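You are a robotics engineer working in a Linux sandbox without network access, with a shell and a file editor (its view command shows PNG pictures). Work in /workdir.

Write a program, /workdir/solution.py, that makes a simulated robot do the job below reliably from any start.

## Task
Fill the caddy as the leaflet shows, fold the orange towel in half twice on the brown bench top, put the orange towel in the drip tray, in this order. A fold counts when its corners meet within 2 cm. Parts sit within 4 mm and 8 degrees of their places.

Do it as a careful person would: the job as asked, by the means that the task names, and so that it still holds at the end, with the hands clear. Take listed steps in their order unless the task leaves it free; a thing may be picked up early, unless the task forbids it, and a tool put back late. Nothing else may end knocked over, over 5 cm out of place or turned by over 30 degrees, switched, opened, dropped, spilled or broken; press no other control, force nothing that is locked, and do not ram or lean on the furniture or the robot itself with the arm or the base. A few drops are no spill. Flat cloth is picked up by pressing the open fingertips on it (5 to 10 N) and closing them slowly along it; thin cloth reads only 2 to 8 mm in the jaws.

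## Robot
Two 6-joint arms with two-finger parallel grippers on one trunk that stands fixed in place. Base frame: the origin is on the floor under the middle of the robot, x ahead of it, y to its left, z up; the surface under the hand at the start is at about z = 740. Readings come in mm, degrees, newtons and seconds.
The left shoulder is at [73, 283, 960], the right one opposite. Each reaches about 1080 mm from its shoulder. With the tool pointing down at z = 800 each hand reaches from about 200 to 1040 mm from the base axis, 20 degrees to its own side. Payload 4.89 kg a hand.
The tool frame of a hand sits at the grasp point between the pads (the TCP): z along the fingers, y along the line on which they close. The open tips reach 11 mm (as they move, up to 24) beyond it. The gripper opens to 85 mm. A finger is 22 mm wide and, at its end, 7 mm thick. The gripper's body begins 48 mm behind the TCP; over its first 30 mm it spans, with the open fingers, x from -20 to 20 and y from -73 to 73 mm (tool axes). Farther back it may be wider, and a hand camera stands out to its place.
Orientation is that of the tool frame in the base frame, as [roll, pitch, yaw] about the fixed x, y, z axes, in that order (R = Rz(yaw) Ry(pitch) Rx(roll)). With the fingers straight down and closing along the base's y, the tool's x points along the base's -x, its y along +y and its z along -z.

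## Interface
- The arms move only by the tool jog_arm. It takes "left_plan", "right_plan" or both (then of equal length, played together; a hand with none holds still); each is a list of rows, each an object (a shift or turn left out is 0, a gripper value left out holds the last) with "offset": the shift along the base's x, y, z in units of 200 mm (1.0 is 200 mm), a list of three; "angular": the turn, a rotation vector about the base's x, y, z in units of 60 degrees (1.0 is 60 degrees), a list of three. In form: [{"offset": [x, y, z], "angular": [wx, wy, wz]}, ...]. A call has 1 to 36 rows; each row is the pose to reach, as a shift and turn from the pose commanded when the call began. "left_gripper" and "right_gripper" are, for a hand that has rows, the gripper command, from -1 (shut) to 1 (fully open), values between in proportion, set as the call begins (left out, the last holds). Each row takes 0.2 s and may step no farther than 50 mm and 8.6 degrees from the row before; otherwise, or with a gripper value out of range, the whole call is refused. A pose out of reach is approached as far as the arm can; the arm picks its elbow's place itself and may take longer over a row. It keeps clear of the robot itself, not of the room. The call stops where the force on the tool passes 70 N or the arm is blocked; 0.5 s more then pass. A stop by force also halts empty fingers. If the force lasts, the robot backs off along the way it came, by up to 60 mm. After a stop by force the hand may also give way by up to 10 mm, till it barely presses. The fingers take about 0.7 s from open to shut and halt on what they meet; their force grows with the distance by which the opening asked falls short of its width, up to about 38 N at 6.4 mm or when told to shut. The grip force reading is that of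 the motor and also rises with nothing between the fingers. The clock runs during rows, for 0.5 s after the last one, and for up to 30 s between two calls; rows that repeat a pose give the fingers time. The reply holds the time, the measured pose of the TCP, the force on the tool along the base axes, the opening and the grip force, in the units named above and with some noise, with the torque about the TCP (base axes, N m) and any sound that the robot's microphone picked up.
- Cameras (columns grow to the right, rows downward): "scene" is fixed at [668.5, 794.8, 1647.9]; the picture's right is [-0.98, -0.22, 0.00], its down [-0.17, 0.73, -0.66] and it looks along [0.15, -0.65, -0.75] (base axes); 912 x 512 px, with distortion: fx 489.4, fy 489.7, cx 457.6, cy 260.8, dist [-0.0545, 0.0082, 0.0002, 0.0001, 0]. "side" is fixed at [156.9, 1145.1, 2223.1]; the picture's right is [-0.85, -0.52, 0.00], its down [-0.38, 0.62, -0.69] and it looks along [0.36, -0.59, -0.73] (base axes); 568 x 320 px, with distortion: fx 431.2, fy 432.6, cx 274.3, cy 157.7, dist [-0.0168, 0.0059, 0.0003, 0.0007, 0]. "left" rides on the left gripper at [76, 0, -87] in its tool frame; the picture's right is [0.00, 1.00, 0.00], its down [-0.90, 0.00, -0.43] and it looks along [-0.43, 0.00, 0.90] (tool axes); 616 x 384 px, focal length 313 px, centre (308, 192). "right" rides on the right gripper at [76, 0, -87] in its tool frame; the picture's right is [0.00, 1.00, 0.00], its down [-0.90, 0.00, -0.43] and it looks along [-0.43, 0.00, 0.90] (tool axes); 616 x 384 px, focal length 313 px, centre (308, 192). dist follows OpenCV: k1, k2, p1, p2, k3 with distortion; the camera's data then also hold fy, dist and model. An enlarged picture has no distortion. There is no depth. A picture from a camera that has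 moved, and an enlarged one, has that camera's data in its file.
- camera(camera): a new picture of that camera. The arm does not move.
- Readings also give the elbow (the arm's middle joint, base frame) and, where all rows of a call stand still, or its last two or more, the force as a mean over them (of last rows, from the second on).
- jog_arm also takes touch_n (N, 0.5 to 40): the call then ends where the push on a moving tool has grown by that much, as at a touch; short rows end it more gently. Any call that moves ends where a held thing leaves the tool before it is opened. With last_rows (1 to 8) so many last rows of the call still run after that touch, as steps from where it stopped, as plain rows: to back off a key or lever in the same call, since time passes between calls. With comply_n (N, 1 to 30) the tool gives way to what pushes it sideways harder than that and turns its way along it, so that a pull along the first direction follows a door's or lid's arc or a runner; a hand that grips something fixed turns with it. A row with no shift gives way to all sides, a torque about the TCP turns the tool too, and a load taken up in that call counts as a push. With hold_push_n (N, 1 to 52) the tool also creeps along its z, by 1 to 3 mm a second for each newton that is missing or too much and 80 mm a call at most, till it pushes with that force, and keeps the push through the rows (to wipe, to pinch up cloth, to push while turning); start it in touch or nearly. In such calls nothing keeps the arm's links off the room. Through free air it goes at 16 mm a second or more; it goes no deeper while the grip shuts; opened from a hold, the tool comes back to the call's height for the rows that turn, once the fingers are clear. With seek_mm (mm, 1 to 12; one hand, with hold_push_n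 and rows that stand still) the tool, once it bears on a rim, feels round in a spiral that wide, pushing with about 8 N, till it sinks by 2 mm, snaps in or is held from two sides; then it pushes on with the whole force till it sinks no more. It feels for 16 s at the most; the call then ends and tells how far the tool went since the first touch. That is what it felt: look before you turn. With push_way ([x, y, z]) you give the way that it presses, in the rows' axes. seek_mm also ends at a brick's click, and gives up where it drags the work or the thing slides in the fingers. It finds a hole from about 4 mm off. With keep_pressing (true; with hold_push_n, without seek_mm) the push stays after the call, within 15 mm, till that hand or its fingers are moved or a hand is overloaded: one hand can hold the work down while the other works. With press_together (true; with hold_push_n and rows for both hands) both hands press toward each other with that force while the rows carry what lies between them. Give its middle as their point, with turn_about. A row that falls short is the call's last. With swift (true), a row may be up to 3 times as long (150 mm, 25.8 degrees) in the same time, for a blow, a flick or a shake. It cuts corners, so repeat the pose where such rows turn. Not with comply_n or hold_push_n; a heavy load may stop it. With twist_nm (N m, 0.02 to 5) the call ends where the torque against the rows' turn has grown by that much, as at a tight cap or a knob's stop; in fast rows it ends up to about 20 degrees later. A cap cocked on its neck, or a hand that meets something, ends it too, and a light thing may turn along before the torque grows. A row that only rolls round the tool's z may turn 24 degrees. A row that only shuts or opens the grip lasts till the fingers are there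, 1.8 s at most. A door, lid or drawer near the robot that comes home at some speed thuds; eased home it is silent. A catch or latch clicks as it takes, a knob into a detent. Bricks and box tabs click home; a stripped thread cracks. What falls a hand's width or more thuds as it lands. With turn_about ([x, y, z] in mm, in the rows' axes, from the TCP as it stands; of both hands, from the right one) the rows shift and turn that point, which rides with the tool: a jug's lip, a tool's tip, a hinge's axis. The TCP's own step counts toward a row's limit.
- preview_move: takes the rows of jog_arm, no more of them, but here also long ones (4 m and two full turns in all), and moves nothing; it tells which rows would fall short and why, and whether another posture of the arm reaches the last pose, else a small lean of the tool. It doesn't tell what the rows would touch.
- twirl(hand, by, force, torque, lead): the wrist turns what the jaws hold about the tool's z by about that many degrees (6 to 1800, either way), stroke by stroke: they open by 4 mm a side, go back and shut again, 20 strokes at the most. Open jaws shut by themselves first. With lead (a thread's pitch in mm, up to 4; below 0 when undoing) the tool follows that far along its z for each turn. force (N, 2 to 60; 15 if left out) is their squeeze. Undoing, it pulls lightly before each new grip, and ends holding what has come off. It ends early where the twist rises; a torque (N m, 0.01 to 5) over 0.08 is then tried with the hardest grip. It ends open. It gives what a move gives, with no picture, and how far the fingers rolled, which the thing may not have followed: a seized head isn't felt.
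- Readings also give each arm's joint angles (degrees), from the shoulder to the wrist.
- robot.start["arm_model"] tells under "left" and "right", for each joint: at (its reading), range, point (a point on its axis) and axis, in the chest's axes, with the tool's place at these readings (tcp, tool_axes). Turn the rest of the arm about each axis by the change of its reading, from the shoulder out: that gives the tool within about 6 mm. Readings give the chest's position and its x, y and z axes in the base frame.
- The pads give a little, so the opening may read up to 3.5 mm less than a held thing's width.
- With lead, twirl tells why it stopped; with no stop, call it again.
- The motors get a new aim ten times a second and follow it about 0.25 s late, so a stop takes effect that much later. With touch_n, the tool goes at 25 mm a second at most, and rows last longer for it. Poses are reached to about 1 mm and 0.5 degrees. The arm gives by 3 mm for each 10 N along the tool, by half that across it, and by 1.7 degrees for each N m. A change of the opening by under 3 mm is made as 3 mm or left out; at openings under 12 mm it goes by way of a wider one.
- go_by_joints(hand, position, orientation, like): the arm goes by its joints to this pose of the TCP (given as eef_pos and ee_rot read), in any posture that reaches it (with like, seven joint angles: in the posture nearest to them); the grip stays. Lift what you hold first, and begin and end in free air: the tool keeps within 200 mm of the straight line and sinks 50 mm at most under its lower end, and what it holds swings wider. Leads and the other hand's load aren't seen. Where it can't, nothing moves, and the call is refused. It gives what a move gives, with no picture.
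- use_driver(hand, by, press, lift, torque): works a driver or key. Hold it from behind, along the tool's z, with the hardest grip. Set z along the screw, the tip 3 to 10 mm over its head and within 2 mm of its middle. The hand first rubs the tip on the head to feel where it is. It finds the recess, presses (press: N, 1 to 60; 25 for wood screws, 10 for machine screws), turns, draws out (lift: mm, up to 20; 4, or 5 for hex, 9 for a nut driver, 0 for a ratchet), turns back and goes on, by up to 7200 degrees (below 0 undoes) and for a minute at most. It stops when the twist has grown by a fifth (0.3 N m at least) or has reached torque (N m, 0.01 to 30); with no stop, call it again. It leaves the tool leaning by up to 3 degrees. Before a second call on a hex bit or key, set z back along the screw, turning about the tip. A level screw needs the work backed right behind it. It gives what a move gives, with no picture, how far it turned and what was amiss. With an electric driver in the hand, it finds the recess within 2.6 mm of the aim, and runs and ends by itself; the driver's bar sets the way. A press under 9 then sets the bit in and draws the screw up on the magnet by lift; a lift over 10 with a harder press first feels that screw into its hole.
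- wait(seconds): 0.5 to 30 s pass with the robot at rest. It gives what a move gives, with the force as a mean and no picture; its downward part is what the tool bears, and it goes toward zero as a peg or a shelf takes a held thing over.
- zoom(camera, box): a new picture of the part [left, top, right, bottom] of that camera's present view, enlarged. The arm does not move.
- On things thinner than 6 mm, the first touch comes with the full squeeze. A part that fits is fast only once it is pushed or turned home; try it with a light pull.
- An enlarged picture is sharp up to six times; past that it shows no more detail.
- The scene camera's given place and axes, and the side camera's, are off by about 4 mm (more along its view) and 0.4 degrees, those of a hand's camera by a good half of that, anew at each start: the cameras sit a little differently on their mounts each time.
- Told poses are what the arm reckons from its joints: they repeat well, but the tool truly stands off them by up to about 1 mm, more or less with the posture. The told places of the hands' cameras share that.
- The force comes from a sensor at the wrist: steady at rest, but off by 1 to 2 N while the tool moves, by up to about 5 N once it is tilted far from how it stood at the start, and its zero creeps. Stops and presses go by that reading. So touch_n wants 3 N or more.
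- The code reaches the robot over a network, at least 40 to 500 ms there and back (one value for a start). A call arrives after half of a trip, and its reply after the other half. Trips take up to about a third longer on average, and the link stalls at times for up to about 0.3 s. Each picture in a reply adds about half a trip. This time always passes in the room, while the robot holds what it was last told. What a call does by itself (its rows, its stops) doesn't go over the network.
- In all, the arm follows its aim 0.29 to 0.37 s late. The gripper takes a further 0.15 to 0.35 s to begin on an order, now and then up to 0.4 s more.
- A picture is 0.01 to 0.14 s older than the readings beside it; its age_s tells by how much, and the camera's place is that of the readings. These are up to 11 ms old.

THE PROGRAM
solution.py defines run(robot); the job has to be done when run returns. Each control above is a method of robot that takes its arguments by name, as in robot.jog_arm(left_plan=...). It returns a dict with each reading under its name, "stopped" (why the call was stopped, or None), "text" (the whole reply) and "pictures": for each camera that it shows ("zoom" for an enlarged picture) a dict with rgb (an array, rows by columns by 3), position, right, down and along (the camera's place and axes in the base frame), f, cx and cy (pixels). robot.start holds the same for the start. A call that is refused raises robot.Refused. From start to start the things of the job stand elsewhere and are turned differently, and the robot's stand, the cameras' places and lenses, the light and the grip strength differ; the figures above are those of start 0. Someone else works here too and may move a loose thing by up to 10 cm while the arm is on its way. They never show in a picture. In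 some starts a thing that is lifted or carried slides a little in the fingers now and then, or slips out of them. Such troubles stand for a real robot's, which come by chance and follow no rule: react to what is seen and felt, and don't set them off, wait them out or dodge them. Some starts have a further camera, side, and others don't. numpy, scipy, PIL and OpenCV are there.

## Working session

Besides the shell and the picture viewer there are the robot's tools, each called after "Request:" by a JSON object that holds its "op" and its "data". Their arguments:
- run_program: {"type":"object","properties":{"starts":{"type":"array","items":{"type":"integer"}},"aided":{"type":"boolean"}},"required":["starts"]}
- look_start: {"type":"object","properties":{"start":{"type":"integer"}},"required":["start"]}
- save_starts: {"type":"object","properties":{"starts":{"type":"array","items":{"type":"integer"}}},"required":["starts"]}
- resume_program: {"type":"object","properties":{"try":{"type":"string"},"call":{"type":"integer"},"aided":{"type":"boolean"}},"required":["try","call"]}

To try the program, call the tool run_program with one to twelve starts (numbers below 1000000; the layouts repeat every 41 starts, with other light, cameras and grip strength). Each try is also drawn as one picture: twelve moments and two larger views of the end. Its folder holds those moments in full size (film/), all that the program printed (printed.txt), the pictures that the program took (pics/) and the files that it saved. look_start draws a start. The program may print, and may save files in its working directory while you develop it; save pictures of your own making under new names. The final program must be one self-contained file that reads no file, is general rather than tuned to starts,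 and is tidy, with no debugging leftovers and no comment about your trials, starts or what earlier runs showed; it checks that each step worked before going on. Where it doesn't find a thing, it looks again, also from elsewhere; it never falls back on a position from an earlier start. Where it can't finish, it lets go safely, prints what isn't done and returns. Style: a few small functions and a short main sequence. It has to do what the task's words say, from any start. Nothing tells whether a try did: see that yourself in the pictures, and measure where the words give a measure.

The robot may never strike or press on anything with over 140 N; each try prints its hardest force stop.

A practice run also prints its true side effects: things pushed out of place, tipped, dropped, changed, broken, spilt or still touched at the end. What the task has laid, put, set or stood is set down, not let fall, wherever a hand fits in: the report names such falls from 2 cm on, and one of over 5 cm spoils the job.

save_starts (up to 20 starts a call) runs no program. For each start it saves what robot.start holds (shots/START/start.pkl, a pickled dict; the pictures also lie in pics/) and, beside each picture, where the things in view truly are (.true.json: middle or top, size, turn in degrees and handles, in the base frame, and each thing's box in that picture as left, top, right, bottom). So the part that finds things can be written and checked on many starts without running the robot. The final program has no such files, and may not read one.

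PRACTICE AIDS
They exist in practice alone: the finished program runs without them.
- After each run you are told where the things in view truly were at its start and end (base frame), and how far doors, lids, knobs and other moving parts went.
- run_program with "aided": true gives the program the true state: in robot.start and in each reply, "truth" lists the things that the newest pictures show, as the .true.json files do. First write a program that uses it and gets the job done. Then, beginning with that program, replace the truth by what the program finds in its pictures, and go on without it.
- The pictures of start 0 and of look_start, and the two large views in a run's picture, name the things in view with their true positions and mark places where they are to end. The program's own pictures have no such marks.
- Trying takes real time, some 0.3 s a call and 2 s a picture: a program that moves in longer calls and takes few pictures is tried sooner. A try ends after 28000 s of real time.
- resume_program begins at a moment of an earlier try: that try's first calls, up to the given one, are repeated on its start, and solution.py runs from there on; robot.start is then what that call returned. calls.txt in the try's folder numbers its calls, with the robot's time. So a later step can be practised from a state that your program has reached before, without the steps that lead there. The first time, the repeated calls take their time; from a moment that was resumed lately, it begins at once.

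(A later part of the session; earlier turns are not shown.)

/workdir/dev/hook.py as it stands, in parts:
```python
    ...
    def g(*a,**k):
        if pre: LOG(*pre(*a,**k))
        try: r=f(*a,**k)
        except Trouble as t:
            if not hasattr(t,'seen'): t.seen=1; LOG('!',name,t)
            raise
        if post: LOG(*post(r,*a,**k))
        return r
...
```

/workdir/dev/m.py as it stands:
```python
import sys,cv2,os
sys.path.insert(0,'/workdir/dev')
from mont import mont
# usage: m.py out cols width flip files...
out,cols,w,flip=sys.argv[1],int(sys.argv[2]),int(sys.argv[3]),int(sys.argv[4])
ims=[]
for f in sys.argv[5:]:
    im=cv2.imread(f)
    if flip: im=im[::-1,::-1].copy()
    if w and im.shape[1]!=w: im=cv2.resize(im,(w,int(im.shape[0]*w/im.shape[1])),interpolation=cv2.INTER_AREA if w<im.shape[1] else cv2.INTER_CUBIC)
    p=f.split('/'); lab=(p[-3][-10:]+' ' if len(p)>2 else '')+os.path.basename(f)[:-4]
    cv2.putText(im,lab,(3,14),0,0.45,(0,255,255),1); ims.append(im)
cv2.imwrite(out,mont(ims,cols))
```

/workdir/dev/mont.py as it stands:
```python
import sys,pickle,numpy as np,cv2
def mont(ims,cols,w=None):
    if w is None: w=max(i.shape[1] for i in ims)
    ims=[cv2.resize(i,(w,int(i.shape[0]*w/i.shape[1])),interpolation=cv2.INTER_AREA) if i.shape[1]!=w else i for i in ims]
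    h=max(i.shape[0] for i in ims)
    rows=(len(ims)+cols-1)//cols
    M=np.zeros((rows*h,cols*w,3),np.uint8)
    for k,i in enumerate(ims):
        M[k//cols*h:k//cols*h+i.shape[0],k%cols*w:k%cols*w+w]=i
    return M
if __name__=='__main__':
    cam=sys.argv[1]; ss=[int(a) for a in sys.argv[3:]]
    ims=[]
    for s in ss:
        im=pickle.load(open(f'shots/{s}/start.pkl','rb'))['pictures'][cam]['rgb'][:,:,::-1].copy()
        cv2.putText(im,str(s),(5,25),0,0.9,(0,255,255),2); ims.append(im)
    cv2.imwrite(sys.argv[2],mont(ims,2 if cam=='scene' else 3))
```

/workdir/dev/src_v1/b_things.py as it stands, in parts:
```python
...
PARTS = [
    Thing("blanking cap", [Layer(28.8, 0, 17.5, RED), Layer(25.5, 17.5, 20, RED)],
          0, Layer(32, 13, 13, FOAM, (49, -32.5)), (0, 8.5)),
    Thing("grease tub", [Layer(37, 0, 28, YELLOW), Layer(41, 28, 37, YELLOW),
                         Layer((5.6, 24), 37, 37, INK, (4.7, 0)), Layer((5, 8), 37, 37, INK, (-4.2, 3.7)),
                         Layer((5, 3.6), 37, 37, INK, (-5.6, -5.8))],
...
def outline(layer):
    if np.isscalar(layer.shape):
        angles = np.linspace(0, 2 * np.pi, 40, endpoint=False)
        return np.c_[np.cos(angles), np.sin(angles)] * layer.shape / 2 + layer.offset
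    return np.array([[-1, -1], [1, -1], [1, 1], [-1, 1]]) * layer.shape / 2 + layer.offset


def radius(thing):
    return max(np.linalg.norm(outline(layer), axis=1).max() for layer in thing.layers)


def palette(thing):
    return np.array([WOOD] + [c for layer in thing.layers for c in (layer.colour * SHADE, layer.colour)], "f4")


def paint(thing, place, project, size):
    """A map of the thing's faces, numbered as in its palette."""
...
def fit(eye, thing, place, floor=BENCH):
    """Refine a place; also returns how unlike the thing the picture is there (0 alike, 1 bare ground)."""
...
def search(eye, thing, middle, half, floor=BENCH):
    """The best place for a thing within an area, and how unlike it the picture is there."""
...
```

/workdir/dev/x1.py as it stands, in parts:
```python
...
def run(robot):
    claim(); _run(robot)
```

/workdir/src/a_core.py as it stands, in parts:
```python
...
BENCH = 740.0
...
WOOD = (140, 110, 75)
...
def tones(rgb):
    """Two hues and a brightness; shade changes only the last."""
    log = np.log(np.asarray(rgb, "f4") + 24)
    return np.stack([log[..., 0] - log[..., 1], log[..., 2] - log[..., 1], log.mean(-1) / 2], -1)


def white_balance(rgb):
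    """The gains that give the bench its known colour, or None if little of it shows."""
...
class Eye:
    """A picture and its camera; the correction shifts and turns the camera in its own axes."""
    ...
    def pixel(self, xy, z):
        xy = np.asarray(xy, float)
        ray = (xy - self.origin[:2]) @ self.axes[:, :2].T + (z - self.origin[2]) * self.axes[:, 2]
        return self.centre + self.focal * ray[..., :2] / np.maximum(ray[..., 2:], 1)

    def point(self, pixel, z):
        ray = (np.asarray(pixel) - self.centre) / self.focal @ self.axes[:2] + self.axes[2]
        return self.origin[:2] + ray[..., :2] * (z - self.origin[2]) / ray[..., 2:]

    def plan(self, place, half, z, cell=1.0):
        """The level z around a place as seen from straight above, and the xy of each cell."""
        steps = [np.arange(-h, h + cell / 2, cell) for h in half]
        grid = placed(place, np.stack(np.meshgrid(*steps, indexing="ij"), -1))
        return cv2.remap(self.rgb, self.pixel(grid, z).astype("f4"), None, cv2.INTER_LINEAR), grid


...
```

Request:
{"op": "run_program", "data": {"starts": [14,15,16,17,18,19,20,21,22,23], "aided": true}}

```text
start 14: the program ran to its end; ended at 481 s after 242 calls; force stops 0; side effects: none; picture: runs/095_start14/film.png
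truly, at the start (base frame, mm): mains filter middle [890.0, 216.0, 767.0], turned -82.0 degrees; grease tub middle [844.0, 528.0, 759.0], turned -60.0 degrees; blanking cap middle [839.0, 258.0, 750.0], turned -81.0 degrees; door catch middle [953.0, 302.0, 754.0], turned -105.0 degrees; sealed bearing middle [858.0, 339.0, 747.0], turned -76.0 degrees; thermostat middle [952.0, 507.0, 755.0], turned -103.0 degrees; tape reel middle [953.0, 375.0, 748.0], turned -84.0 degrees; motor brush middle [866.0, 419.0, 754.0], turned -95.0 degrees; orange towel middle [805.0, -15.0, 744.0], its own corners [[671.0, -225.0, 743.0], [945.0, -224.0, 743.0], [953.0, 193.0, 743.0], [657.0, 195.0, 744.0]], 99% lying open; brown bench top top [960.0, 0.0, 740.0], turned -90.0 degrees; drip top [767.0, -426.0, 744.0], turned -96.0 degrees
truly, at the end (base frame, mm): mains filter middle [758.0, 467.0, 777.0], turned -89.0 degrees; grease tub middle [757.0, 403.0, 768.0], turned -89.0 degrees; blanking cap middle [758.0, 337.0, 760.0], turned -81.0 degrees; door catch middle [759.0, 273.0, 764.0], turned -91.0 degrees; sealed bearing middle [680.0, 467.0, 757.0], turned -76.0 degrees; thermostat middle [680.0, 402.0, 765.0], turned -90.0 degrees; tape reel middle [679.0, 338.0, 758.0], turned -84.0 degrees; motor brush middle [681.0, 272.0, 764.0], turned -90.0 degrees; orange towel middle [794.0, -436.0, 758.0], its own corners [[675.0, -486.0, 748.0], [704.0, -494.0, 752.0], [694.0, -492.0, 757.0], [704.0, -498.0, 763.0]], 27% lying open; brown bench top top [960.0, 0.0, 740.0], turned -90.0 degrees; drip top [767.0, -426.0, 744.0], turned -96.0 degrees; drip tray middle [767.0, -426.0, 752.0], turned -96.0 degrees; spares caddy middle [710.0, 370.0, 748.0], turned -90.0 degrees
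The caddy is filled and the folded towel lies in the tray.

start 15: the program ran to its end; ended at 489 s after 247 calls; force stops 0; side effects: none; picture: runs/095_start15/film.png
truly, at the start (base frame, mm): mains filter middle [941.0, 231.0, 767.0], turned -53.0 degrees; grease tub middle [838.0, 500.0, 759.0], turned -89.0 degrees; blanking cap middle [883.0, 237.0, 750.0], turned -111.0 degrees; door catch middle [966.0, 304.0, 754.0], turned -93.0 degrees; sealed bearing middle [848.0, 343.0, 747.0], turned -90.0 degrees; thermostat middle [905.0, 526.0, 755.0], turned -102.0 degrees; tape reel middle [938.0, 416.0, 748.0], turned -87.0 degrees; motor brush middle [900.0, 328.0, 754.0], turned -79.0 degrees; orange towel middle [805.0, -15.0, 744.0], its own corners [[671.0, -225.0, 743.0], [944.0, -225.0, 743.0], [953.0, 192.0, 743.0], [657.0, 194.0, 744.0]], 99% lying open; brown bench top top [960.0, 0.0, 740.0], turned -90.0 degrees; drip top [814.0, -416.0, 744.0], turned -88.0 degrees; spares caddy middle [710.0, 370.0, 748.0], turned -90.0 degrees; drip tray middle [814.0, -416.0, 752.0], turned -88.0 degrees
truly, at the end (base frame, mm): mains filter middle [759.0, 467.0, 777.0], turned -88.0 degrees; grease tub middle [758.0, 403.0, 768.0], turned -90.0 degrees; blanking cap middle [759.0, 337.0, 760.0], turned -111.0 degrees; door catch middle [758.0, 272.0, 764.0], turned -90.0 degrees; sealed bearing middle [680.0, 466.0, 757.0], turned -90.0 degrees; thermostat middle [680.0, 401.0, 765.0], turned -89.0 degrees; tape reel middle [680.0, 338.0, 758.0], turned -88.0 degrees; motor brush middle [681.0, 273.0, 764.0], turned -91.0 degrees; orange towel middle [838.0, -419.0, 757.0], its own corners [[733.0, -490.0, 747.0],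 [754.0, -492.0, 753.0], [741.0, -491.0, 759.0], [753.0, -490.0, 765.0]], 25% lying open; brown bench top top [960.0, 0.0, 740.0], turned -90.0 degrees; drip top [814.0, -416.0, 744.0], turned -88.0 degrees; drip tray middle [814.0, -416.0, 752.0], turned -88.0 degrees; spares caddy middle [710.0, 370.0, 748.0], turned -90.0 degrees
The caddy is filled and the folded towel lies in the tray.

start 16: the program ran to its end; ended at 812 s after 340 calls; force stops 0; side effects: none; picture: runs/095_start16/film.png
truly, at the start (base frame, mm): mains filter middle [899.0, 216.0, 767.0], turned -72.0 degrees; grease tub middle [847.0, 492.0, 759.0], turned -71.0 degrees; blanking cap middle [876.0, 280.0, 750.0], turned -80.0 degrees; door catch middle [1008.0, 267.0, 754.0], turned -76.0 degrees; sealed bearing middle [852.0, 347.0, 747.0], turned -70.0 degrees; thermostat middle [1008.0, 364.0, 755.0], turned -81.0 degrees; tape reel middle [916.0, 422.0, 748.0], turned -90.0 degrees; motor brush middle [952.0, 325.0, 754.0], turned -100.0 degrees; orange towel middle [805.0, -15.0, 744.0], its own corners [[671.0, -225.0, 743.0], [944.0, -225.0, 743.0], [953.0, 192.0, 743.0], [657.0, 194.0, 744.0]], 99% lying open; brown bench top top [960.0, 0.0, 740.0], turned -90.0 degrees; drip top [824.0, -403.0, 744.0], turned -107.0 degrees; spares caddy middle [710.0, 370.0, 748.0], turned -90.0 degrees
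truly, at the end (base frame, mm): mains filter middle [759.0, 467.0, 777.0], turned -89.0 degrees; grease tub middle [757.0, 403.0, 768.0], turned -90.0 degrees; blanking cap middle [757.0, 338.0, 760.0], turned -80.0 degrees; door catch middle [759.0, 273.0, 764.0], turned -90.0 degrees; sealed bearing middle [679.0, 467.0, 757.0], turned -70.0 degrees; thermostat middle [679.0, 403.0, 765.0], turned -87.0 degrees; tape reel middle [680.0, 338.0, 758.0], turned -86.0 degrees; motor brush middle [925.0, 322.0, 754.0], turned -116.0 degrees; orange towel middle [845.0, -418.0, 757.0], its own corners [[722.0, -450.0, 747.0], [745.0, -459.0, 753.0], [737.0, -452.0, 758.0], [744.0, -460.0, 766.0]], 27% lying open; brown bench top top [960.0, 0.0, 740.0], turned -90.0 degrees; drip top [824.0, -403.0, 744.0], turned -107.0 degrees; drip tray middle [824.0, -403.0, 752.0], turned -107.0 degrees; spares caddy middle [710.0, 370.0, 748.0], turned -90.0 degrees
Not done: the motor brush is not seen to sit in its pocket

start 17: the program ran to its end; ended at 533 s after 274 calls; force stops 0; side effects: none; picture: runs/095_start17/film.png
truly, at the start (base frame, mm): mains filter middle [932.0, 265.0, 767.0], turned -84.0 degrees; grease tub middle [851.0, 493.0, 759.0], turned -88.0 degrees; blanking cap middle [912.0, 220.0, 750.0], turned -85.0 degrees; door catch middle [933.0, 329.0, 754.0], turned -82.0 degrees; sealed bearing middle [864.0, 337.0, 747.0], turned -74.0 degrees; thermostat middle [935.0, 511.0, 755.0], turned -74.0 degrees; tape reel middle [966.0, 438.0, 748.0], turned -88.0 degrees; motor brush middle [851.0, 422.0, 754.0], turned -77.0 degrees; orange towel middle [805.0, -15.0, 744.0], its own corners [[671.0, -225.0, 743.0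], [944.0, -225.0, 743.0], [953.0, 192.0, 743.0], [657.0, 194.0, 744.0]], 99% lying open; brown bench top top [960.0, 0.0, 740.0], turned -90.0 degrees; drip top [878.0, -381.0, 744.0], turned -102.0 degrees; spares caddy middle [710.0, 370.0, 748.0], turned -90.0 degrees
truly, at the end (base frame, mm): mains filter middle [758.0, 468.0, 777.0], turned -90.0 degrees; grease tub middle [758.0, 401.0, 768.0], turned -88.0 degrees; blanking cap middle [758.0, 338.0, 760.0], turned -85.0 degrees; door catch middle [758.0, 273.0, 764.0], turned -90.0 degrees; sealed bearing middle [680.0, 467.0, 757.0], turned -73.0 degrees; thermostat middle [680.0, 402.0, 765.0], turned -91.0 degrees; tape reel middle [680.0, 337.0, 758.0], turned -89.0 degrees; motor brush middle [681.0, 273.0, 764.0], turned -90.0 degrees; orange towel middle [901.0, -396.0, 756.0], its own corners [[788.0, -443.0, 747.0], [787.0, -439.0, 753.0], [789.0, -440.0, 759.0], [802.0, -450.0, 766.0]], 26% lying open; brown bench top top [960.0, 0.0, 740.0], turned -90.0 degrees; drip top [878.0, -381.0, 744.0], turned -102.0 degrees; spares caddy middle [710.0, 370.0, 748.0], turned -90.0 degrees; drip tray middle [878.0, -381.0, 752.0], turned -102.0 degrees
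The caddy is filled and the folded towel lies in the tray.

start 18: the program ran to its end; ended at 501 s after 238 calls; force stops 0; side effects: none; picture: runs/095_start18/film.png
truly, at the start (base frame, mm): mains filter middle [909.0, 273.0, 767.0], turned -85.0 degrees; grease tub middle [831.0, 536.0, 759.0], turned -78.0 degrees; blanking cap middle [838.0, 269.0, 750.0], turned -85.0 degrees; door catch middle [948.0, 334.0, 754.0], turned -80.0 degrees; sealed bearing middle [860.0, 351.0, 747.0], turned -78.0 degrees; thermostat middle [935.0, 534.0, 755.0], turned -96.0 degrees; tape reel middle [922.0, 461.0, 748.0], turned -75.0 degrees; motor brush middle [821.0, 430.0, 754.0], turned -106.0 degrees; orange towel middle [805.0, -15.0, 744.0], its own corners [[671.0, -225.0, 743.0], [944.0, -225.0, 743.0], [953.0, 192.0, 743.0], [657.0, 194.0, 744.0]], 99% lying open; brown bench top top [960.0, 0.0, 740.0], turned -90.0 degrees; drip top [883.0, -408.0, 744.0], turned -120.0 degrees; spares caddy middle [710.0, 370.0, 748.0], turned -90.0 degrees
truly, at the end (base frame, mm): mains filter middle [758.0, 466.0, 777.0], turned -89.0 degrees; grease tub middle [758.0, 402.0, 768.0], turned -91.0 degrees; blanking cap middle [759.0, 337.0, 760.0], turned -84.0 degrees; door catch middle [759.0, 273.0, 764.0], turned -91.0 degrees; sealed bearing middle [681.0, 466.0, 757.0], turned -78.0 degrees; thermostat middle [680.0, 402.0, 765.0], turned -90.0 degrees; tape reel middle [680.0, 337.0, 758.0], turned -75.0 degrees; motor brush middle [680.0, 272.0, 764.0], turned -90.0 degrees; orange towel middle [905.0, -425.0, 756.0], its own corners [[783.0, -427.0, 747.0], [783.0, -426.0, 753.0], [785.0, -427.0, 759.0], [791.0, -438.0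, 766.0]], 26% lying open; brown bench top top [960.0, 0.0, 740.0], turned -90.0 degrees; drip top [883.0, -408.0, 744.0], turned -120.0 degrees; spares caddy middle [710.0, 370.0, 748.0], turned -90.0 degrees; drip tray middle [883.0, -408.0, 752.0], turned -120.0 degrees
The caddy is filled and the folded towel lies in the tray.

start 19: the program ran to its end; ended at 519 s after 238 calls; force stops 0; side effects: none; picture: runs/095_start19/film.png
truly, at the start (base frame, mm): mains filter middle [904.0, 271.0, 767.0], turned -67.0 degrees; grease tub middle [849.0, 491.0, 759.0], turned -65.0 degrees; blanking cap middle [952.0, 268.0, 750.0], turned -100.0 degrees; door catch middle [922.0, 333.0, 754.0], turned -74.0 degrees; sealed bearing middle [850.0, 346.0, 747.0], turned -96.0 degrees; thermostat middle [943.0, 485.0, 755.0], turned -90.0 degrees; tape reel middle [939.0, 405.0, 748.0], turned -87.0 degrees; motor brush middle [839.0, 418.0, 754.0], turned -83.0 degrees; orange towel middle [805.0, -15.0, 744.0], its own corners [[671.0, -225.0, 743.0], [944.0, -225.0, 743.0], [953.0, 192.0, 743.0], [657.0, 194.0, 744.0]], 99% lying open; brown bench top top [960.0, 0.0, 740.0], turned -90.0 degrees; drip top [808.0, -418.0, 744.0], turned -73.0 degrees; spares caddy middle [710.0, 370.0, 748.0], turned -90.0 degrees
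truly, at the end (base frame, mm): mains filter middle [757.0, 467.0, 777.0], turned -90.0 degrees; grease tub middle [758.0, 403.0, 768.0], turned -90.0 degrees; blanking cap middle [758.0, 338.0, 760.0], turned -100.0 degrees; door catch middle [758.0, 272.0, 764.0], turned -90.0 degrees; sealed bearing middle [680.0, 469.0, 757.0], turned -97.0 degrees; thermostat middle [680.0, 403.0, 765.0], turned -89.0 degrees; tape reel middle [680.0, 338.0, 758.0], turned -87.0 degrees; motor brush middle [679.0, 273.0, 764.0], turned -90.0 degrees; orange towel middle [837.0, -420.0, 758.0], its own corners [[751.0, -512.0, 747.0], [771.0, -508.0, 752.0], [765.0, -507.0, 758.0], [772.0, -510.0, 766.0]], 26% lying open; brown bench top top [960.0, 0.0, 740.0], turned -90.0 degrees; drip top [808.0, -418.0, 744.0], turned -73.0 degrees; drip tray middle [808.0, -418.0, 752.0], turned -73.0 degrees; spares caddy middle [710.0, 370.0, 748.0], turned -90.0 degrees
The caddy is filled and the folded towel lies in the tray.

start 20: the program ran to its end; ended at 591 s after 263 calls; force stops 0; side effects: none; picture: runs/095_start20/film.png
truly, at the start (base frame, mm): mains filter middle [875.0, 220.0, 767.0], turned -44.0 degrees; grease tub middle [846.0, 518.0, 759.0], turned -74.0 degrees; blanking cap middle [885.0, 269.0, 750.0], turned -81.0 degrees; door catch middle [941.0, 275.0, 754.0], turned -72.0 degrees; sealed bearing middle [845.0, 333.0, 747.0], turned -87.0 degrees; thermostat middle [936.0, 504.0, 755.0], turned -74.0 degrees; tape reel middle [920.0, 414.0, 748.0], turned -90.0 degrees; motor brush middle [816.0, 400.0, 754.0], turned -90.0 degrees; orange towel middle [805.0, -15.0, 744.0], its own corners [[671.0, -225.0, 743.0],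 [945.0, -224.0, 743.0], [953.0, 193.0, 743.0], [657.0, 195.0, 744.0]], 99% lying open; brown bench top top [960.0, 0.0, 740.0], turned -90.0 degrees; drip top [838.0, -379.0, 744.0], turned -91.0 degrees; spares caddy middle [710.0, 370.0, 748.0], turned -90.0 degrees
truly, at the end (base frame, mm): mains filter middle [758.0, 469.0, 777.0], turned -88.0 degrees; grease tub middle [758.0, 403.0, 768.0], turned -90.0 degrees; blanking cap middle [757.0, 339.0, 760.0], turned -81.0 degrees; door catch middle [758.0, 273.0, 764.0], turned -90.0 degrees; sealed bearing middle [680.0, 468.0, 757.0], turned -88.0 degrees; thermostat middle [681.0, 402.0, 765.0], turned -89.0 degrees; tape reel middle [680.0, 338.0, 758.0], turned -90.0 degrees; motor brush middle [681.0, 272.0, 764.0], turned -90.0 degrees; orange towel middle [861.0, -384.0, 758.0], its own corners [[749.0, -446.0, 747.0], [775.0, -449.0, 752.0], [766.0, -446.0, 757.0], [773.0, -451.0, 764.0]], 26% lying open; brown bench top top [960.0, 0.0, 740.0], turned -90.0 degrees; drip top [838.0, -379.0, 744.0], turned -91.0 degrees; drip tray middle [838.0, -379.0, 752.0], turned -91.0 degrees; spares caddy middle [710.0, 370.0, 748.0], turned -90.0 degrees
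The caddy is filled and the folded towel lies in the tray.

start 21: the program ran to its end; ended at 521 s after 246 calls; force stops 0; side effects: none; picture: runs/095_start21/film.png
truly, at the start (base frame, mm): mains filter middle [919.0, 216.0, 767.0], turned -102.0 degrees; grease tub middle [863.0, 539.0, 759.0], turned -61.0 degrees; blanking cap middle [871.0, 221.0, 750.0], turned -71.0 degrees; door catch middle [978.0, 343.0, 754.0], turned -52.0 degrees; sealed bearing middle [834.0, 335.0, 747.0], turned -101.0 degrees; thermostat middle [1020.0, 512.0, 755.0], turned -104.0 degrees; tape reel middle [967.0, 425.0, 748.0], turned -90.0 degrees; motor brush middle [862.0, 428.0, 754.0], turned -62.0 degrees; orange towel middle [805.0, -15.0, 744.0], its own corners [[671.0, -225.0, 743.0], [944.0, -225.0, 743.0], [953.0, 192.0, 743.0], [657.0, 194.0, 744.0]], 99% lying open; brown bench top top [960.0, 0.0, 740.0], turned -90.0 degrees; drip top [847.0, -397.0, 744.0], turned -98.0 degrees; spares caddy middle [710.0, 370.0, 748.0], turned -90.0 degrees
truly, at the end (base frame, mm): mains filter middle [757.0, 468.0, 777.0], turned -90.0 degrees; grease tub middle [758.0, 403.0, 768.0], turned -89.0 degrees; blanking cap middle [758.0, 338.0, 760.0], turned -71.0 degrees; door catch middle [758.0, 273.0, 764.0], turned -90.0 degrees; sealed bearing middle [680.0, 468.0, 757.0], turned -102.0 degrees; thermostat middle [679.0, 402.0, 765.0], turned -91.0 degrees; tape reel middle [681.0, 338.0, 758.0], turned -90.0 degrees; motor brush middle [680.0, 273.0, 764.0], turned -90.0 degrees; orange towel middle [869.0, -404.0, 756.0], its own corners [[760.0, -462.0, 747.0], [759.0, -454.0, 753.0], [760.0, -455.0, 759.0], [771.0, -463.0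, 765.0]], 26% lying open; brown bench top top [960.0, 0.0, 740.0], turned -90.0 degrees; drip top [847.0, -397.0, 744.0], turned -98.0 degrees; drip tray middle [847.0, -397.0, 752.0], turned -98.0 degrees; spares caddy middle [710.0, 370.0, 748.0], turned -90.0 degrees
The caddy is filled and the folded towel lies in the tray.

start 22: the program ran to its end; ended at 531 s after 242 calls; force stops 0; side effects: none; picture: runs/095_start22/film.png
truly, at the start (base frame, mm): mains filter middle [979.0, 143.0, 767.0], turned -90.0 degrees; grease tub middle [839.0, 520.0, 759.0], turned -53.0 degrees; blanking cap middle [962.0, 228.0, 750.0], turned -89.0 degrees; door catch middle [958.0, 291.0, 754.0], turned -56.0 degrees; sealed bearing middle [870.0, 342.0, 747.0], turned -74.0 degrees; thermostat middle [966.0, 537.0, 755.0], turned -93.0 degrees; tape reel middle [927.0, 458.0, 748.0], turned -58.0 degrees; motor brush middle [947.0, 369.0, 754.0], turned -66.0 degrees; orange towel middle [805.0, -15.0, 744.0], its own corners [[671.0, -225.0, 743.0], [944.0, -225.0, 743.0], [953.0, 192.0, 743.0], [657.0, 194.0, 744.0]], 99% lying open; brown bench top top [960.0, 0.0, 740.0], turned -90.0 degrees; drip top [788.0, -433.0, 744.0], turned -107.0 degrees; spares caddy middle [710.0, 370.0, 748.0], turned -90.0 degrees
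truly, at the end (base frame, mm): mains filter middle [758.0, 468.0, 777.0], turned -90.0 degrees; grease tub middle [759.0, 403.0, 768.0], turned -89.0 degrees; blanking cap middle [757.0, 338.0, 760.0], turned -89.0 degrees; door catch middle [757.0, 272.0, 764.0], turned -89.0 degrees; sealed bearing middle [680.0, 468.0, 757.0], turned -75.0 degrees; thermostat middle [679.0, 403.0, 765.0], turned -91.0 degrees; tape reel middle [680.0, 338.0, 758.0], turned -58.0 degrees; motor brush middle [679.0, 273.0, 764.0], turned -90.0 degrees; orange towel middle [814.0, -448.0, 757.0], its own corners [[694.0, -479.0, 747.0], [693.0, -469.0, 753.0], [697.0, -475.0, 759.0], [706.0, -485.0, 766.0]], 26% lying open; brown bench top top [960.0, 0.0, 740.0], turned -90.0 degrees; drip top [788.0, -433.0, 744.0], turned -107.0 degrees; drip tray middle [788.0, -433.0, 752.0], turned -107.0 degrees; spares caddy middle [710.0, 370.0, 748.0], turned -90.0 degrees
The caddy is filled and the folded towel lies in the tray.

start 23: the program ran to its end; ended at 542 s after 251 calls; force stops 0; side effects: none; picture: runs/095_start23/film.png
truly, at the start (base frame, mm): mains filter middle [917.0, 239.0, 767.0], turned -43.0 degrees; grease tub middle [860.0, 520.0, 759.0], turned -83.0 degrees; blanking cap middle [850.0, 223.0, 750.0], turned -42.0 degrees; door catch middle [958.0, 332.0, 754.0], turned -74.0 degrees; sealed bearing middle [862.0, 358.0, 747.0], turned -90.0 degrees; thermostat middle [1009.0, 515.0, 755.0], turned -85.0 degrees; tape reel middle [965.0, 408.0, 748.0], turned -77.0 degrees; motor brush middle [824.0, 428.0, 754.0], turned -96.0 degrees; orange towel middle [805.0, -15.0, 744.0], its own corners [[671.0, -225.0, 743.0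], [944.0, -225.0, 743.0], [953.0, 192.0, 743.0], [657.0, 194.0, 744.0]], 99% lying open; brown bench top top [960.0, 0.0, 740.0], turned -90.0 degrees; drip top [829.0, -430.0, 744.0], turned -104.0 degrees
truly, at the end (base frame, mm): mains filter middle [758.0, 468.0, 777.0], turned -85.0 degrees; grease tub middle [758.0, 402.0, 768.0], turned -89.0 degrees; blanking cap middle [758.0, 337.0, 760.0], turned -42.0 degrees; door catch middle [759.0, 272.0, 764.0], turned -90.0 degrees; sealed bearing middle [680.0, 468.0, 757.0], turned -90.0 degrees; thermostat middle [680.0, 402.0, 765.0], turned -90.0 degrees; tape reel middle [679.0, 339.0, 758.0], turned -77.0 degrees; motor brush middle [680.0, 273.0, 764.0], turned -90.0 degrees; orange towel middle [850.0, -442.0, 756.0], its own corners [[733.0, -482.0, 747.0], [731.0, -473.0, 753.0], [735.0, -475.0, 759.0], [742.0, -483.0, 765.0]], 26% lying open; brown bench top top [960.0, 0.0, 740.0], turned -90.0 degrees; drip top [829.0, -430.0, 744.0], turned -104.0 degrees; drip tray middle [829.0, -430.0, 752.0], turned -104.0 degrees; spares caddy middle [710.0, 370.0, 748.0], turned -90.0 degrees
The caddy is filled and the folded towel lies in the tray.
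```

```bash
cd /workdir; python3 dev/ts.py | sed 's/rise=[^ ]*//'
```

```text
095_start14  [710 370 0.00]  cap:1.1,0,0  tub:2.1,1,0 lter:1.1,1,0 stat:0.7,0,0 ring:0.7,0,0 atch:0.5,-1,0 rush:0.7,0,0 reel:1.6,0,0
    g4.4/4.4 F1 -1,-1 -2,0 e g5.9 | F2 -1,4 -11,5 0,0 (12) e e g9.7 | TR 30,-5 19,-4 30,-9 (31) top778
095_start15  [710 370 0.00]  cap:0.5,0,0  tub:1.1,0,0 lter:0.5,2,0 stat:1.6,1,0 ring:1.6,0,0 atch:1.1,0,0 rush:0.7,-1,0 reel:0.7,0,0
    g3.3/4.4 F1 3,-5 6,-3 e g5.2 | F2 3,2 -12,4 -2,5 (15) e e e g9.2 | TR 21,-3 8,-1 20,-1 (21) top780
095_start16  retry:brush retry:brush retry:brush retry:brush retry:brush {# 573 stopped in row 16 (left hand): the held thing left the tool; the commanded pose is n} retry:reel [710 370 0.00]  cap:2.1,0,0  tub:2.1,0,0 lter:0.5,1,0 stat:1.6,3,0 ring:1.6,0,0 atch:0.5,0,0 rush:249.5,-26,-10 reel:0.7,0,0
    g4.9/7.3 F1 0,-4 -1,-2 e g5.7 | F2 1,0 -10,6 -3,-1 (13) e e g10.0 | TR 25,-2 15,2 24,-3 (25) top781 Not done: the motor brush is not seen to sit in its pocket
095_start17  [710 370 0.00]  cap:1.1,0,0  tub:1.8,2,0 lter:1.1,0,0 stat:0.7,-1,0 ring:0.7,0,0 atch:1.1,0,0 rush:0.7,0,0 reel:0.7,0,0
    g4.4/4.4 F1 1,-1 -2,-1 e g5.3 | F2 -1,3 -7,5 2,-2 (11) e e g9.9 | TR -2,4 0,3 15,-4 (19) top776
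095_start18  [710 370 0.00]  cap:0.5,0,0  tub:1.1,-1,0 lter:1.8,1,0 stat:0.7,0,0 ring:1.6,0,0 atch:0.5,-1,0 rush:0.7,0,0 reel:0.7,0,0
    g4.3/4.3 F1 1,-1 -2,-2 e g5.1 | F2 -2,2 -12,5 -7,-1 (13) e e g8.9 | TR 0,1 2,1 12,-6 (14) top777
095_start19  [710 370 0.00]  cap:1.1,0,0  tub:1.1,0,0 lter:2.1,0,0 stat:0.7,1,0 ring:1.6,0,0 atch:1.1,0,0 rush:1.6,0,0 reel:0.7,0,0
    g4.0/4.0 F1 -3,-1 -2,-2 e g4.8 | F2 -1,6 -10,12 -5,3 (16) e e g8.8 | TR 20,-2 15,1 21,-4 (21) top780
095_start20  [710 370 0.00]  cap:2.5,0,0  tub:1.1,0,0 lter:1.8,2,0 stat:0.7,1,0 ring:0.7,0,0 atch:1.1,0,0 rush:0.7,0,0 reel:0.7,0,0
    g4.5/7.3 F1 -3,-3 -3,-3 e g5.6 | F2 -1,5 -12,8 -5,2 (14) e e e g9.5 | TR 26,-2 17,0 24,-4 (26) top779
095_start21  [710 370 0.00]  cap:1.1,0,0  tub:1.1,1,0 lter:2.1,0,0 stat:1.6,-1,0 ring:0.7,0,0 atch:1.1,0,0 rush:0.7,0,0 reel:0.7,0,0
    g4.4/4.8 F1 0,0 -3,-1 e g5.2 | F2 -3,8 -12,9 -6,2 (15) e e g9.6 | TR -2,8 -1,7 11,1 (15) top780
095_start22  [710 370 0.00]  cap:2.1,0,0  tub:0.5,1,0 lter:1.1,0,0 stat:1.6,-1,0 ring:0.7,0,0 atch:2.1,1,0 rush:1.6,0,0 reel:0.7,0,0
    g4.8/4.5 F1 -1,0 -2,-1 e g6.0 | F2 -2,9 -8,8 -2,2 (11) e e g10.5 | TR -4,9 2,5 13,-2 (21) top787
095_start23  [710 370 0.00]  cap:1.1,0,0  tub:1.1,1,0 lter:1.1,5,0 stat:0.7,0,0 ring:0.7,0,0 atch:0.5,0,0 rush:0.7,0,0 reel:2.1,0,0
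    g4.5/4.5 F1 -1,2 -1,1 e e g5.6 | F2 -4,8 -9,7 -8,3 (11) e e g10.1 | TR -4,8 0,7 9,1 (15) top776
```

```bash
cd /workdir; awk '/===== motor brush/{p=1} /===== tape/{p=0} p' runs/095_start16/log.txt | cut -c1-150 | head -70
```

```text
===== motor brush 300
parts rush@1023,116 reel@916,422
grasp [-90 25 16 32 10.9]
inspect None None
stowed False
caddy [709 370 -0.14]
===== motor brush 349
parts rush@659,572 reel@915,422
grasp [-90 0 16 32 7.5]
inspect None None
stowed False
caddy [709 370 0.14]
===== motor brush 394
parts rush@1027,135 reel@916,423
grasp [-90 25 16 32 10.9]
inspect None None
stowed False
caddy [709 370 0.19]
===== motor brush 442
parts rush@989,348 reel@916,423
grasp [-90 5 16 32 8.2]
inspect [973 379 121] [-16.3 31 36]
grasp [-90 5 16 32 8.2]
inspect None None
stowed False
caddy [709 370 0.00]
===== motor brush 495
parts rush@999,151 reel@916,423
grasp [-90 20 16 32 10.2]
inspect None None
stowed False
caddy [709 370 0.10]
```

```bash
cd /workdir; grep -n "rush@" runs/095_start16/log.txt | cut -c1-150 | head -8; grep -n "" runs/095_start16/calls.txt | awk '$2>=296 && $2<=345' | grep -v jog | tr '\n' ';'; ls runs/095_start16/pics | grep png | tr '\n' ' '
```

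```text
28:parts lter@899,216 stat@1007,364 ring@851,348 atch@1008,266 rush@1000,135 reel@916,423
53:parts ring@850,348 atch@1008,266 rush@1021,377 reel@915,422
64:parts atch@1008,266 rush@840,309 reel@915,423
76:parts rush@1023,116 reel@916,422
82:parts rush@659,572 reel@915,422
88:parts rush@1027,135 reel@916,423
94:parts rush@989,348 reel@916,423
102:parts rush@999,151 reel@916,423
131:131 297.3 s zoom;133:133 300.3 s camera;135:135 303.5 s zoom;137:137 307.8 s zoom;139:139 312.9 s zoom;141:141 318.8 s zoom;143:143 324.5 s zoom;145:145 330.1 s zoom;147:147 336.1 s zoom;149:149 340.0 s zoom;000_left.png 000_right.png 000_scene.png 000_side.png 002_left.png 004_left.png 007_left.png 009_left.png 012_left.png 014_left.png 017_zoom.png 020_zoom.png 022_zoom.png 035_zoom.png 038_left.png 040_zoom.png 043_zoom.png 045_zoom.png 058_zoom.png 061_left.png 063_zoom.png 066_zoom.png 069_zoom.png 071_zoom.png 074_zoom.png 089_zoom.png 092_left.png 094_zoom.png 097_zoom.png 099_zoom.png 117_zoom.png 119_left.png 122_zoom.png 124_zoom.png 127_zoom.png 138_zoom.png 141_left.png 143_zoom.png 145_zoom.png 147_zoom.png 161_zoom.png 163_left.png 165_zoom.png 167_zoom.png 170_zoom.png 172_zoom.png 175_zoom.png 177_zoom.png 179_zoom.png 181_zoom.png 184_left.png 186_zoom.png 188_zoom.png 190_zoom.png 192_zoom.png 195_zoom.png 197_zoom.png 199_zoom.png 202_zoom.png 204_left.png 206_zoom.png 208_zoom.png 210_zoom.png 213_zoom.png 215_zoom.png 217_zoom.png 219_zoom.png 221_zoom.png 224_left.png 226_zoom.png 228_zoom.png 230_zoom.png 232_zoom.png 235_zoom.png 237_zoom.png 239_zoom.png 241_zoom.png 243_zoom.png 246_left.png 248_zoom.png 250_zoom.png 252_zoom.png 254_zoom.png 257_zoom.png 259_zoom.png 261_zoom.png 263_zoom.png 267_left.png 269_zoom.png 271_zoom.png 273_zoom.png 281_left.png 284_zoom.png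 286_zoom.png 288_zoom.png 298_zoom.png 301_left.png 304_zoom.png 306_zoom.png 315_zoom.png 328_zoom.png 339_zoom.png 341_zoom.png 349_zoom.png 356_zoom.png 358_right.png 361_zoom.png 363_zoom.png 373_zoom.png 379_zoom.png 387_right.png 
```

```bash
cd /workdir; sed -n '8,66p' runs/095_start16/log.txt | grep -v "touch\|caddy" | cut -c1-130 | head -50; P=runs/095_start16/pics; python3 dev/m.py v/a.png 2 640 0 $P/017_zoom.png $P/066_zoom.png $P/094_zoom.png $P/165_zoom.png
```

```text
inspect [876 279 -0.10] [1.8 0.20 0.00]
grip 29
pick True
inspect [759 337 -0.10] [0.20 -0.60 0.00]
stowed True
===== grease tub 58
parts  tub@847,493 lter@898,216 stat@1007,364 ring@851,348 atch@1008,266 reel@915,422
grasp [-34 0 41 57 19.0]
inspect [848 491 18.0] [0.90 -1.3 -0.73]
grip 40
pick True
inspect [758 402 -1.5] [-0.70 -0.30 -1.2]
stowed True
===== mains filter 100
parts lter@899,216 stat@1007,364 ring@851,348 atch@1008,266 rush@1000,135 reel@916,423
grasp [-49 0 25 41 22]
inspect [900 216 17.0] [0.70 -0.30 -2.0]
grip 25
pick True
inspect [759 466 0.00] [0.80 -1.3 0.10]
stowed True
===== thermostat 164
parts stat@1007,364 ring@851,348 atch@1008,266 reel@915,422
grasp [1.4 10 25 41 10.4]
inspect [1008 364 6.0] [0.90 0.50 7.4]
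grip 25
pick True
inspect [680 403 1.4] [-0.30 -0.20 1.4]
stowed True
===== sealed bearing 218
parts ring@850,348 atch@1008,266 rush@1021,377 reel@915,422
grasp [30 0 47 63 7.0]
inspect [852 347 -0.19] [1.4 -0.30 0.00]
grip 46
pick True
inspect [679 467 -0.19] [-0.90 -0.10 0.00]
stowed True
===== door catch 259
parts atch@1008,266 rush@840,309 reel@915,423
grasp [0 15 50 66 12.1]
inspect [1009 267 14.7] [1.1 0.60 -0.61]
```

View /workdir/v/a.png

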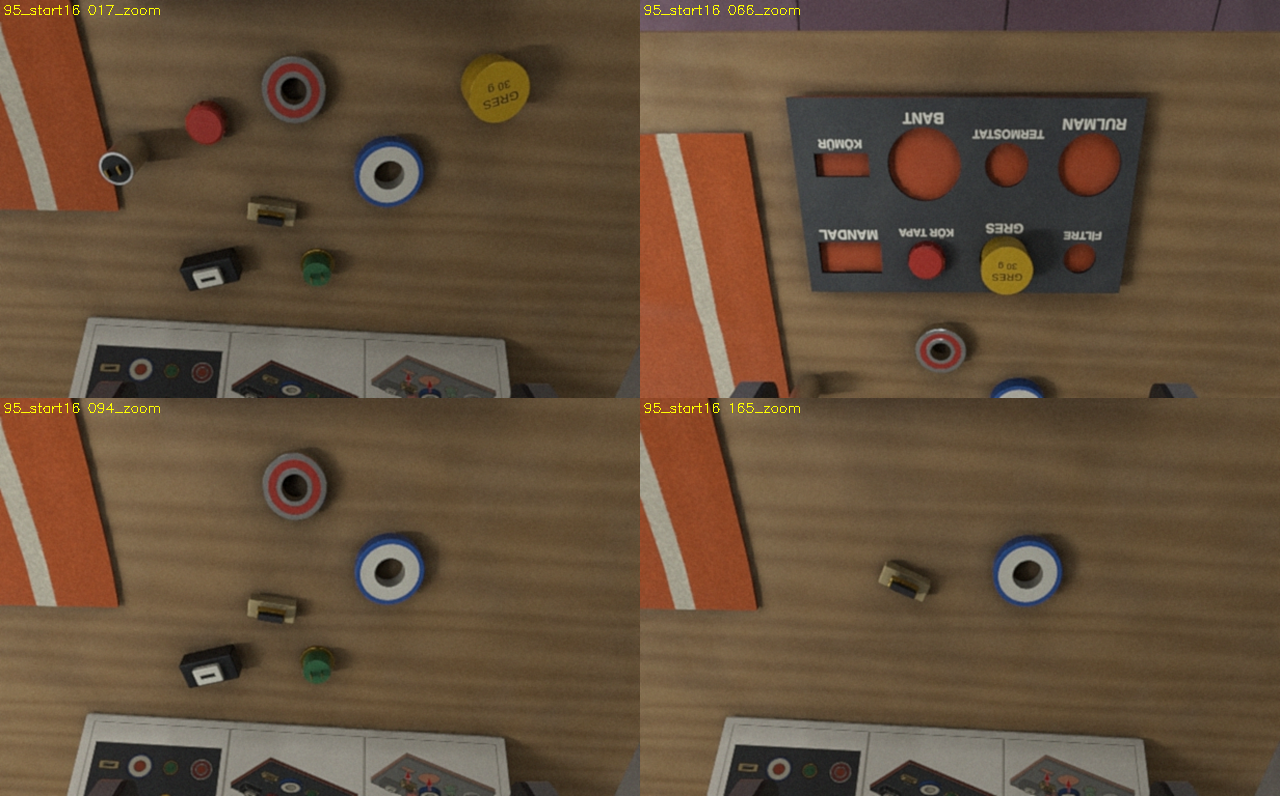

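```bash
cd /workdir; cat dev/t_survey.py | head -40; cat > dev/lib.py <<'E'
import glob,cv2,numpy as np,json,os
exec(open('/workdir/src/a_core.py').read()+open('/workdir/src/b_things.py').read()+open('/workdir/src/c_caddy.py').read())
def load(f):
    j=json.load(open(f[:-4]+'.json')); rgb=cv2.imread(f)[...,::-1].copy(); g=white_balance(rgb)
    return {**{k:np.array(v) if isinstance(v,list) else v for k,v in j.items()},'rgb':(rgb*(1 if g is None else g)).astype('f4')}
E
python3 - <<'E'
exec(open('dev/lib.py').read())
part=PARTS[6]; out=[]
for f,true in ('094',(952,325,-10)),('165',(925,322,-26)):
    e=Eye(load(f'runs/095_start16/pics/{f}_zoom.png'))
    print(fit(e,part,true),search(e,part,(940,370),(170,250)),search(e,part,true[:2],(15,15)))
    pl=fit(e,part,true)[0]
    fc=paint(part,pl,lambda xy,z:e.pixel(xy,BENCH+z),e.rgb.shape[:2])
    for k in range(1,7): print(k,(fc==k).sum(),np.median(e.rgb[fc==k],0).round(),palette(part)[k])
    u,v=e.pixel(pl[:2],750).astype(int); im=np.where(fc[...,None]>0,palette(part)[fc],WOOD)
    out+= [cv2.resize(x[v-40:v+40,u-50:u+50].clip(0,255).astype('u1'),None,fx=3,fy=3) for x in (e.rgb,im)]
cv2.imwrite('v/a.png',np.hstack(out)[...,::-1])
E
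```

```text
exec(open('/workdir/dev/pics.py').read())
import time
for run in sys.argv[1:]:
    fs=[f for f in sorted(glob.glob(run+'/pics/*_zoom.png')) if json.load(open(f[:-4]+'.json'))['position'][2]>1100]; tr=truth(int(run.split('start')[-1])); t0=time.time()
    out=[]; e=Eye(load(fs[0]),corr(run)); e2=Eye(load(fs[-1]),corr(run))
    for P in PARTS:
        t=tr[P.name]; T=np.array([*t['centre'][:2],t['yaw']+90]); p,u=search(e,P,(940,370),(170,250)); p2,u2=search(e2,P,(940,370),(170,250))
        s=f"{P.name.split()[-1][:4]} {u:.2f}/{u2:.2f}"+('' if np.hypot(*(p-T)[:2])<5 else '!!')
        c=closeups(run,P.name)
        if c:
            p,u=search(c[0][1],P,T[:2]+2,(12,12)); s+=f" c{u:.2f}"+(f"({wrap(p[2]-T[2],P.period):.0f})" if P.period else '')
        out.append(s)
    f=sorted(glob.glob(run+'/pics/*_left.png')); cs=[search(Eye(load(f[i]),corr(run)),caddy_with(PARTS[:k]),(730,370),(110,130)) for i,k in((1,0),(-1,8))]
    print(run[-7:],' | '.join(out),*[f"{p.round().astype(int)}{u:.2f}" for p,u in cs],f'{time.time()-t0:.0f}s')
(array([951.5       , 327.9       ,  -9.65182124]), np.float64(0.3125111099983338)) (array([893.9       , 372.5       ,  45.21456993]), np.float64(0.7731102191330943)) (array([951.6       , 327.8       ,  -9.05264774]), np.float64(0.32482787199522056))
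1 319 [94. 77. 50.] [117.6  86.4  51. ]
2 452 [145. 126.  88.] [168. 144. 102.]
3 115 [104.  76.  29.] [96.6 66.  25. ]
4 67 [97. 76. 33.] [138. 110.  50.]
5 75 [33. 29. 17.] [37.1 30.6 24. ]
6 156 [58. 56. 51.] [53. 51. 48.]
(array([924.6, 324.8, -26. ]), np.float64(0.42358049702957584)) (array([842.1       , 332.7       , -44.86639117]), np.float64(0.7547974924615831)) (array([924.5      , 324.9      , -24.0809611]), np.float64(0.4301000615147286))
1 312 [90. 74. 48.] [117.6  86.4  51. ]
2 511 [139. 118.  82.] [168. 144. 102.]
3 110 [86. 64. 27.] [96.6 66.  25. ]
4 77 [93. 67. 30.] [138. 110.  50.]
5 67 [33. 28. 16.] [37.1 30.6 24. ]
6 174 [57. 53. 50.] [53. 51. 48.]
```

View /workdir/v/a.png

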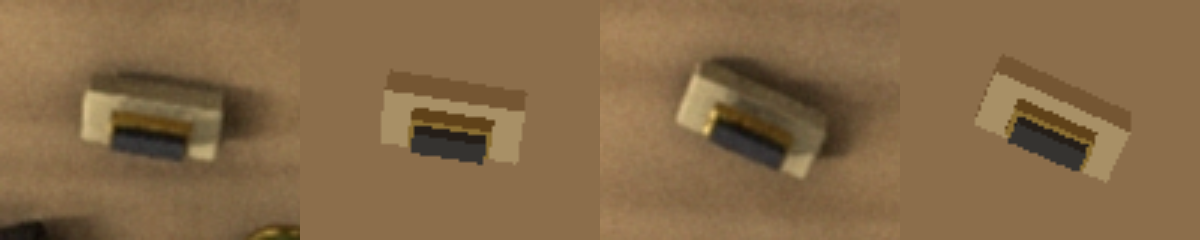

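```bash
cd /workdir; cat > dev/t_rank.py <<'E'
exec(open('/workdir/dev/lib.py').read())
import sys
from multiprocessing import Pool
def truth(s):
    f=glob.glob(f'/workdir/shots/{s%41}/pics/*scene*.true.json')
    j=json.load(open(f[0])); j=j if isinstance(j,list) else j['things']; return {t['name']:t for t in j}
def ranks(eye,thing,middle,half,true,floor=BENCH):
    cell = max(1.5, radius(thing) / 40); out=[]
    level = floor + max(thing.layers, key=lambda layer: np.ptp(outline(layer), axis=0).prod() * layer.high).high
    for persp in 0,1:
        span = int((radius(thing) + 4+8*persp) / cell)
        view, grid = eye.plan((*middle, 0), np.add(half, span * cell), level, cell)
        view = tones(cv2.GaussianBlur(view, (0, 0), 0.7)); colours = tones(palette(thing))
        yaws = [0] if np.isscalar(thing.layers[0].shape) else np.arange(0, thing.period, 6)
        proj=(lambda xy,z:(eye.point(eye.pixel(xy,floor+z),level)-middle)[:,::-1]/cell+span) if persp else (lambda xy,z:(xy-middle)[:,::-1]/cell+span)
        tops = [paint(thing, (*middle, yaw), proj, (2 * span + 1,) * 2) for yaw in yaws]
        E=[];B=[]
        for top in tops:
            weight = np.where(top > 0, 1, 0.3 * cv2.dilate(np.sign(top), np.ones((5, 5)))).astype("f4")
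            E.append(cv2.matchTemplate(view, colours[top], cv2.TM_SQDIFF, mask=weight)); B.append(cv2.matchTemplate(view, colours[top*0], cv2.TM_SQDIFF, mask=weight))
        E=np.array(E);B=np.array(B); g=grid[span:-span, span:-span]
        for errors in E,E/(E+B+1e-6):
            errors=errors.min(0)
            for k in range(20):
                r,c=np.unravel_index(errors.argmin(),errors.shape)
                if np.hypot(*(g[r,c]-true))<9: break
                errors[np.linalg.norm(g-g[r,c],axis=-1)<radius(thing)/2]=np.inf
            out.append(k)
    return out
def one(run):
    cv2.setNumThreads(1)
    f=[f for f in sorted(glob.glob(run+'/pics/*_zoom.png')) if json.load(open(f[:-4]+'.json'))['position'][2]>1100][0]
    e=Eye(load(f)); T=truth(int(run.split('start')[-1]))
    return [ranks(e,p,np.array((940.,370)),(170,250),T[p.name]['centre'][:2]) if p.name in T else [-1]*4 for p in PARTS]
if __name__=='__main__':
    runs=sorted(glob.glob('runs/03[67]_*')+glob.glob('runs/095_*'))
    R=np.array(Pool(os.cpu_count()).map(one,runs))
    for i,p in enumerate(PARTS):
        print(p.name[-5:],*['| '+','.join(str(x) for x in R[:,i,v] if x>0) for v in range(4)])
E
nproc; time python3 dev/t_rank.py
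```

```text
2
g cap |  |  |  | 
e tub |  |  |  | 4
ilter | 3,3,19,6,19,1 | 19,1,19,19,19,19,14,19,2 | 1,2,1,19,4,6,1,1 | 19,19,19,19,19,19,19,1
ostat | 1,1,1,1,1,2,1,1 | 1,1,1,1,1,1,1,1,1,1,1 | 1,1,1,1,1 | 1,1,1,2,1
aring |  |  |  | 
catch |  |  |  | 
brush | 19,2 | 6,1,1,1,1,2,2,3,4,18 | 19,19 | 19,19,1,19,19,19,19,19,19,19,19,19,5,19
 reel |  |  |  | 
real	1m58.905s
user	3m27.926s
sys	0m1.464s
```

```bash
cd /workdir; python3 - <<'E'
s=open('dev/t_rank.py').read()
a=s.index('def ranks'); b=s.index('def one')
s=s[:a]+'''def ranks(eye,thing,middle,half,true,floor=BENCH):
    cell = max(1.5, radius(thing) / 40); out=[]
    span = int((radius(thing) + 4) / cell)
    levels=np.array([thing.layers[0].high]+[l.high for l in thing.layers for _ in (0,1)])
    views={}
    for z in set(levels):
        view, grid = eye.plan((*middle, 0), np.add(half, span * cell), floor+z, cell); views[z]=tones(cv2.GaussianBlur(view, (0, 0), 0.7))
    colours = tones(palette(thing)); g=grid[span:-span, span:-span]
    yaws = [0] if np.isscalar(thing.layers[0].shape) else np.arange(0, thing.period, 12)
    tops = [paint(thing, (0,0, yaw), lambda xy,z:xy[:,::-1]/cell+span, (2 * span + 1,) * 2) for yaw in yaws]
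    for ring,even,hp in (0.3,0,0),(0.3,1,0),(0,1,0),(0.3,1,1):
        E=[]
        for top in tops:
            weight = np.where(top > 0, 1, ring * cv2.dilate(np.sign(top), np.ones((5, 5)))).astype("f4")
            if even: weight=(weight/np.bincount(top.ravel())[top]**0.25).astype('f4')
            k=np.array([1,1,0.5] if hp else [1,1,1],'f4')
            E.append(sum(cv2.matchTemplate(v*k, colours[top]*k, cv2.TM_SQDIFF, mask=weight*(levels[top]==z)) for z,v in views.items()))
        errors=np.array(E).min(0)
        for k in range(20):
            r,c=np.unravel_index(errors.argmin(),errors.shape)
            if np.hypot(*(g[r,c]-true))<9: break
            errors[np.linalg.norm(g-g[r,c],axis=-1)<radius(thing)/2]=np.inf
        out.append(k)
    return out
'''+s[b:]
open('dev/t_rank2.py','w').write(s)
E
time python3 dev/t_rank2.py; python3 - <<'E'
exec(open('dev/lib.py').read())
import time
e=Eye(load('runs/095_start16/pics/094_zoom.png'))
for p in PARTS[2],PARTS[6]:
    t=time.time(); fit(e,p,(900,300,0)); print(time.time()-t)
E
```

```text
g cap |  |  |  | 
e tub |  |  |  | 
ilter | 1,1,9 | 1,1,2 | 1,1,2 | 3,7,3,17,2
ostat |  |  |  | 
aring |  |  |  | 
catch |  |  |  | 
brush | 19 |  |  | 
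 reel |  |  |  | 
0.46222424507141113
0.1194000244140625
real	2m29.354s
user	4m26.988s
sys	0m0.402s
```

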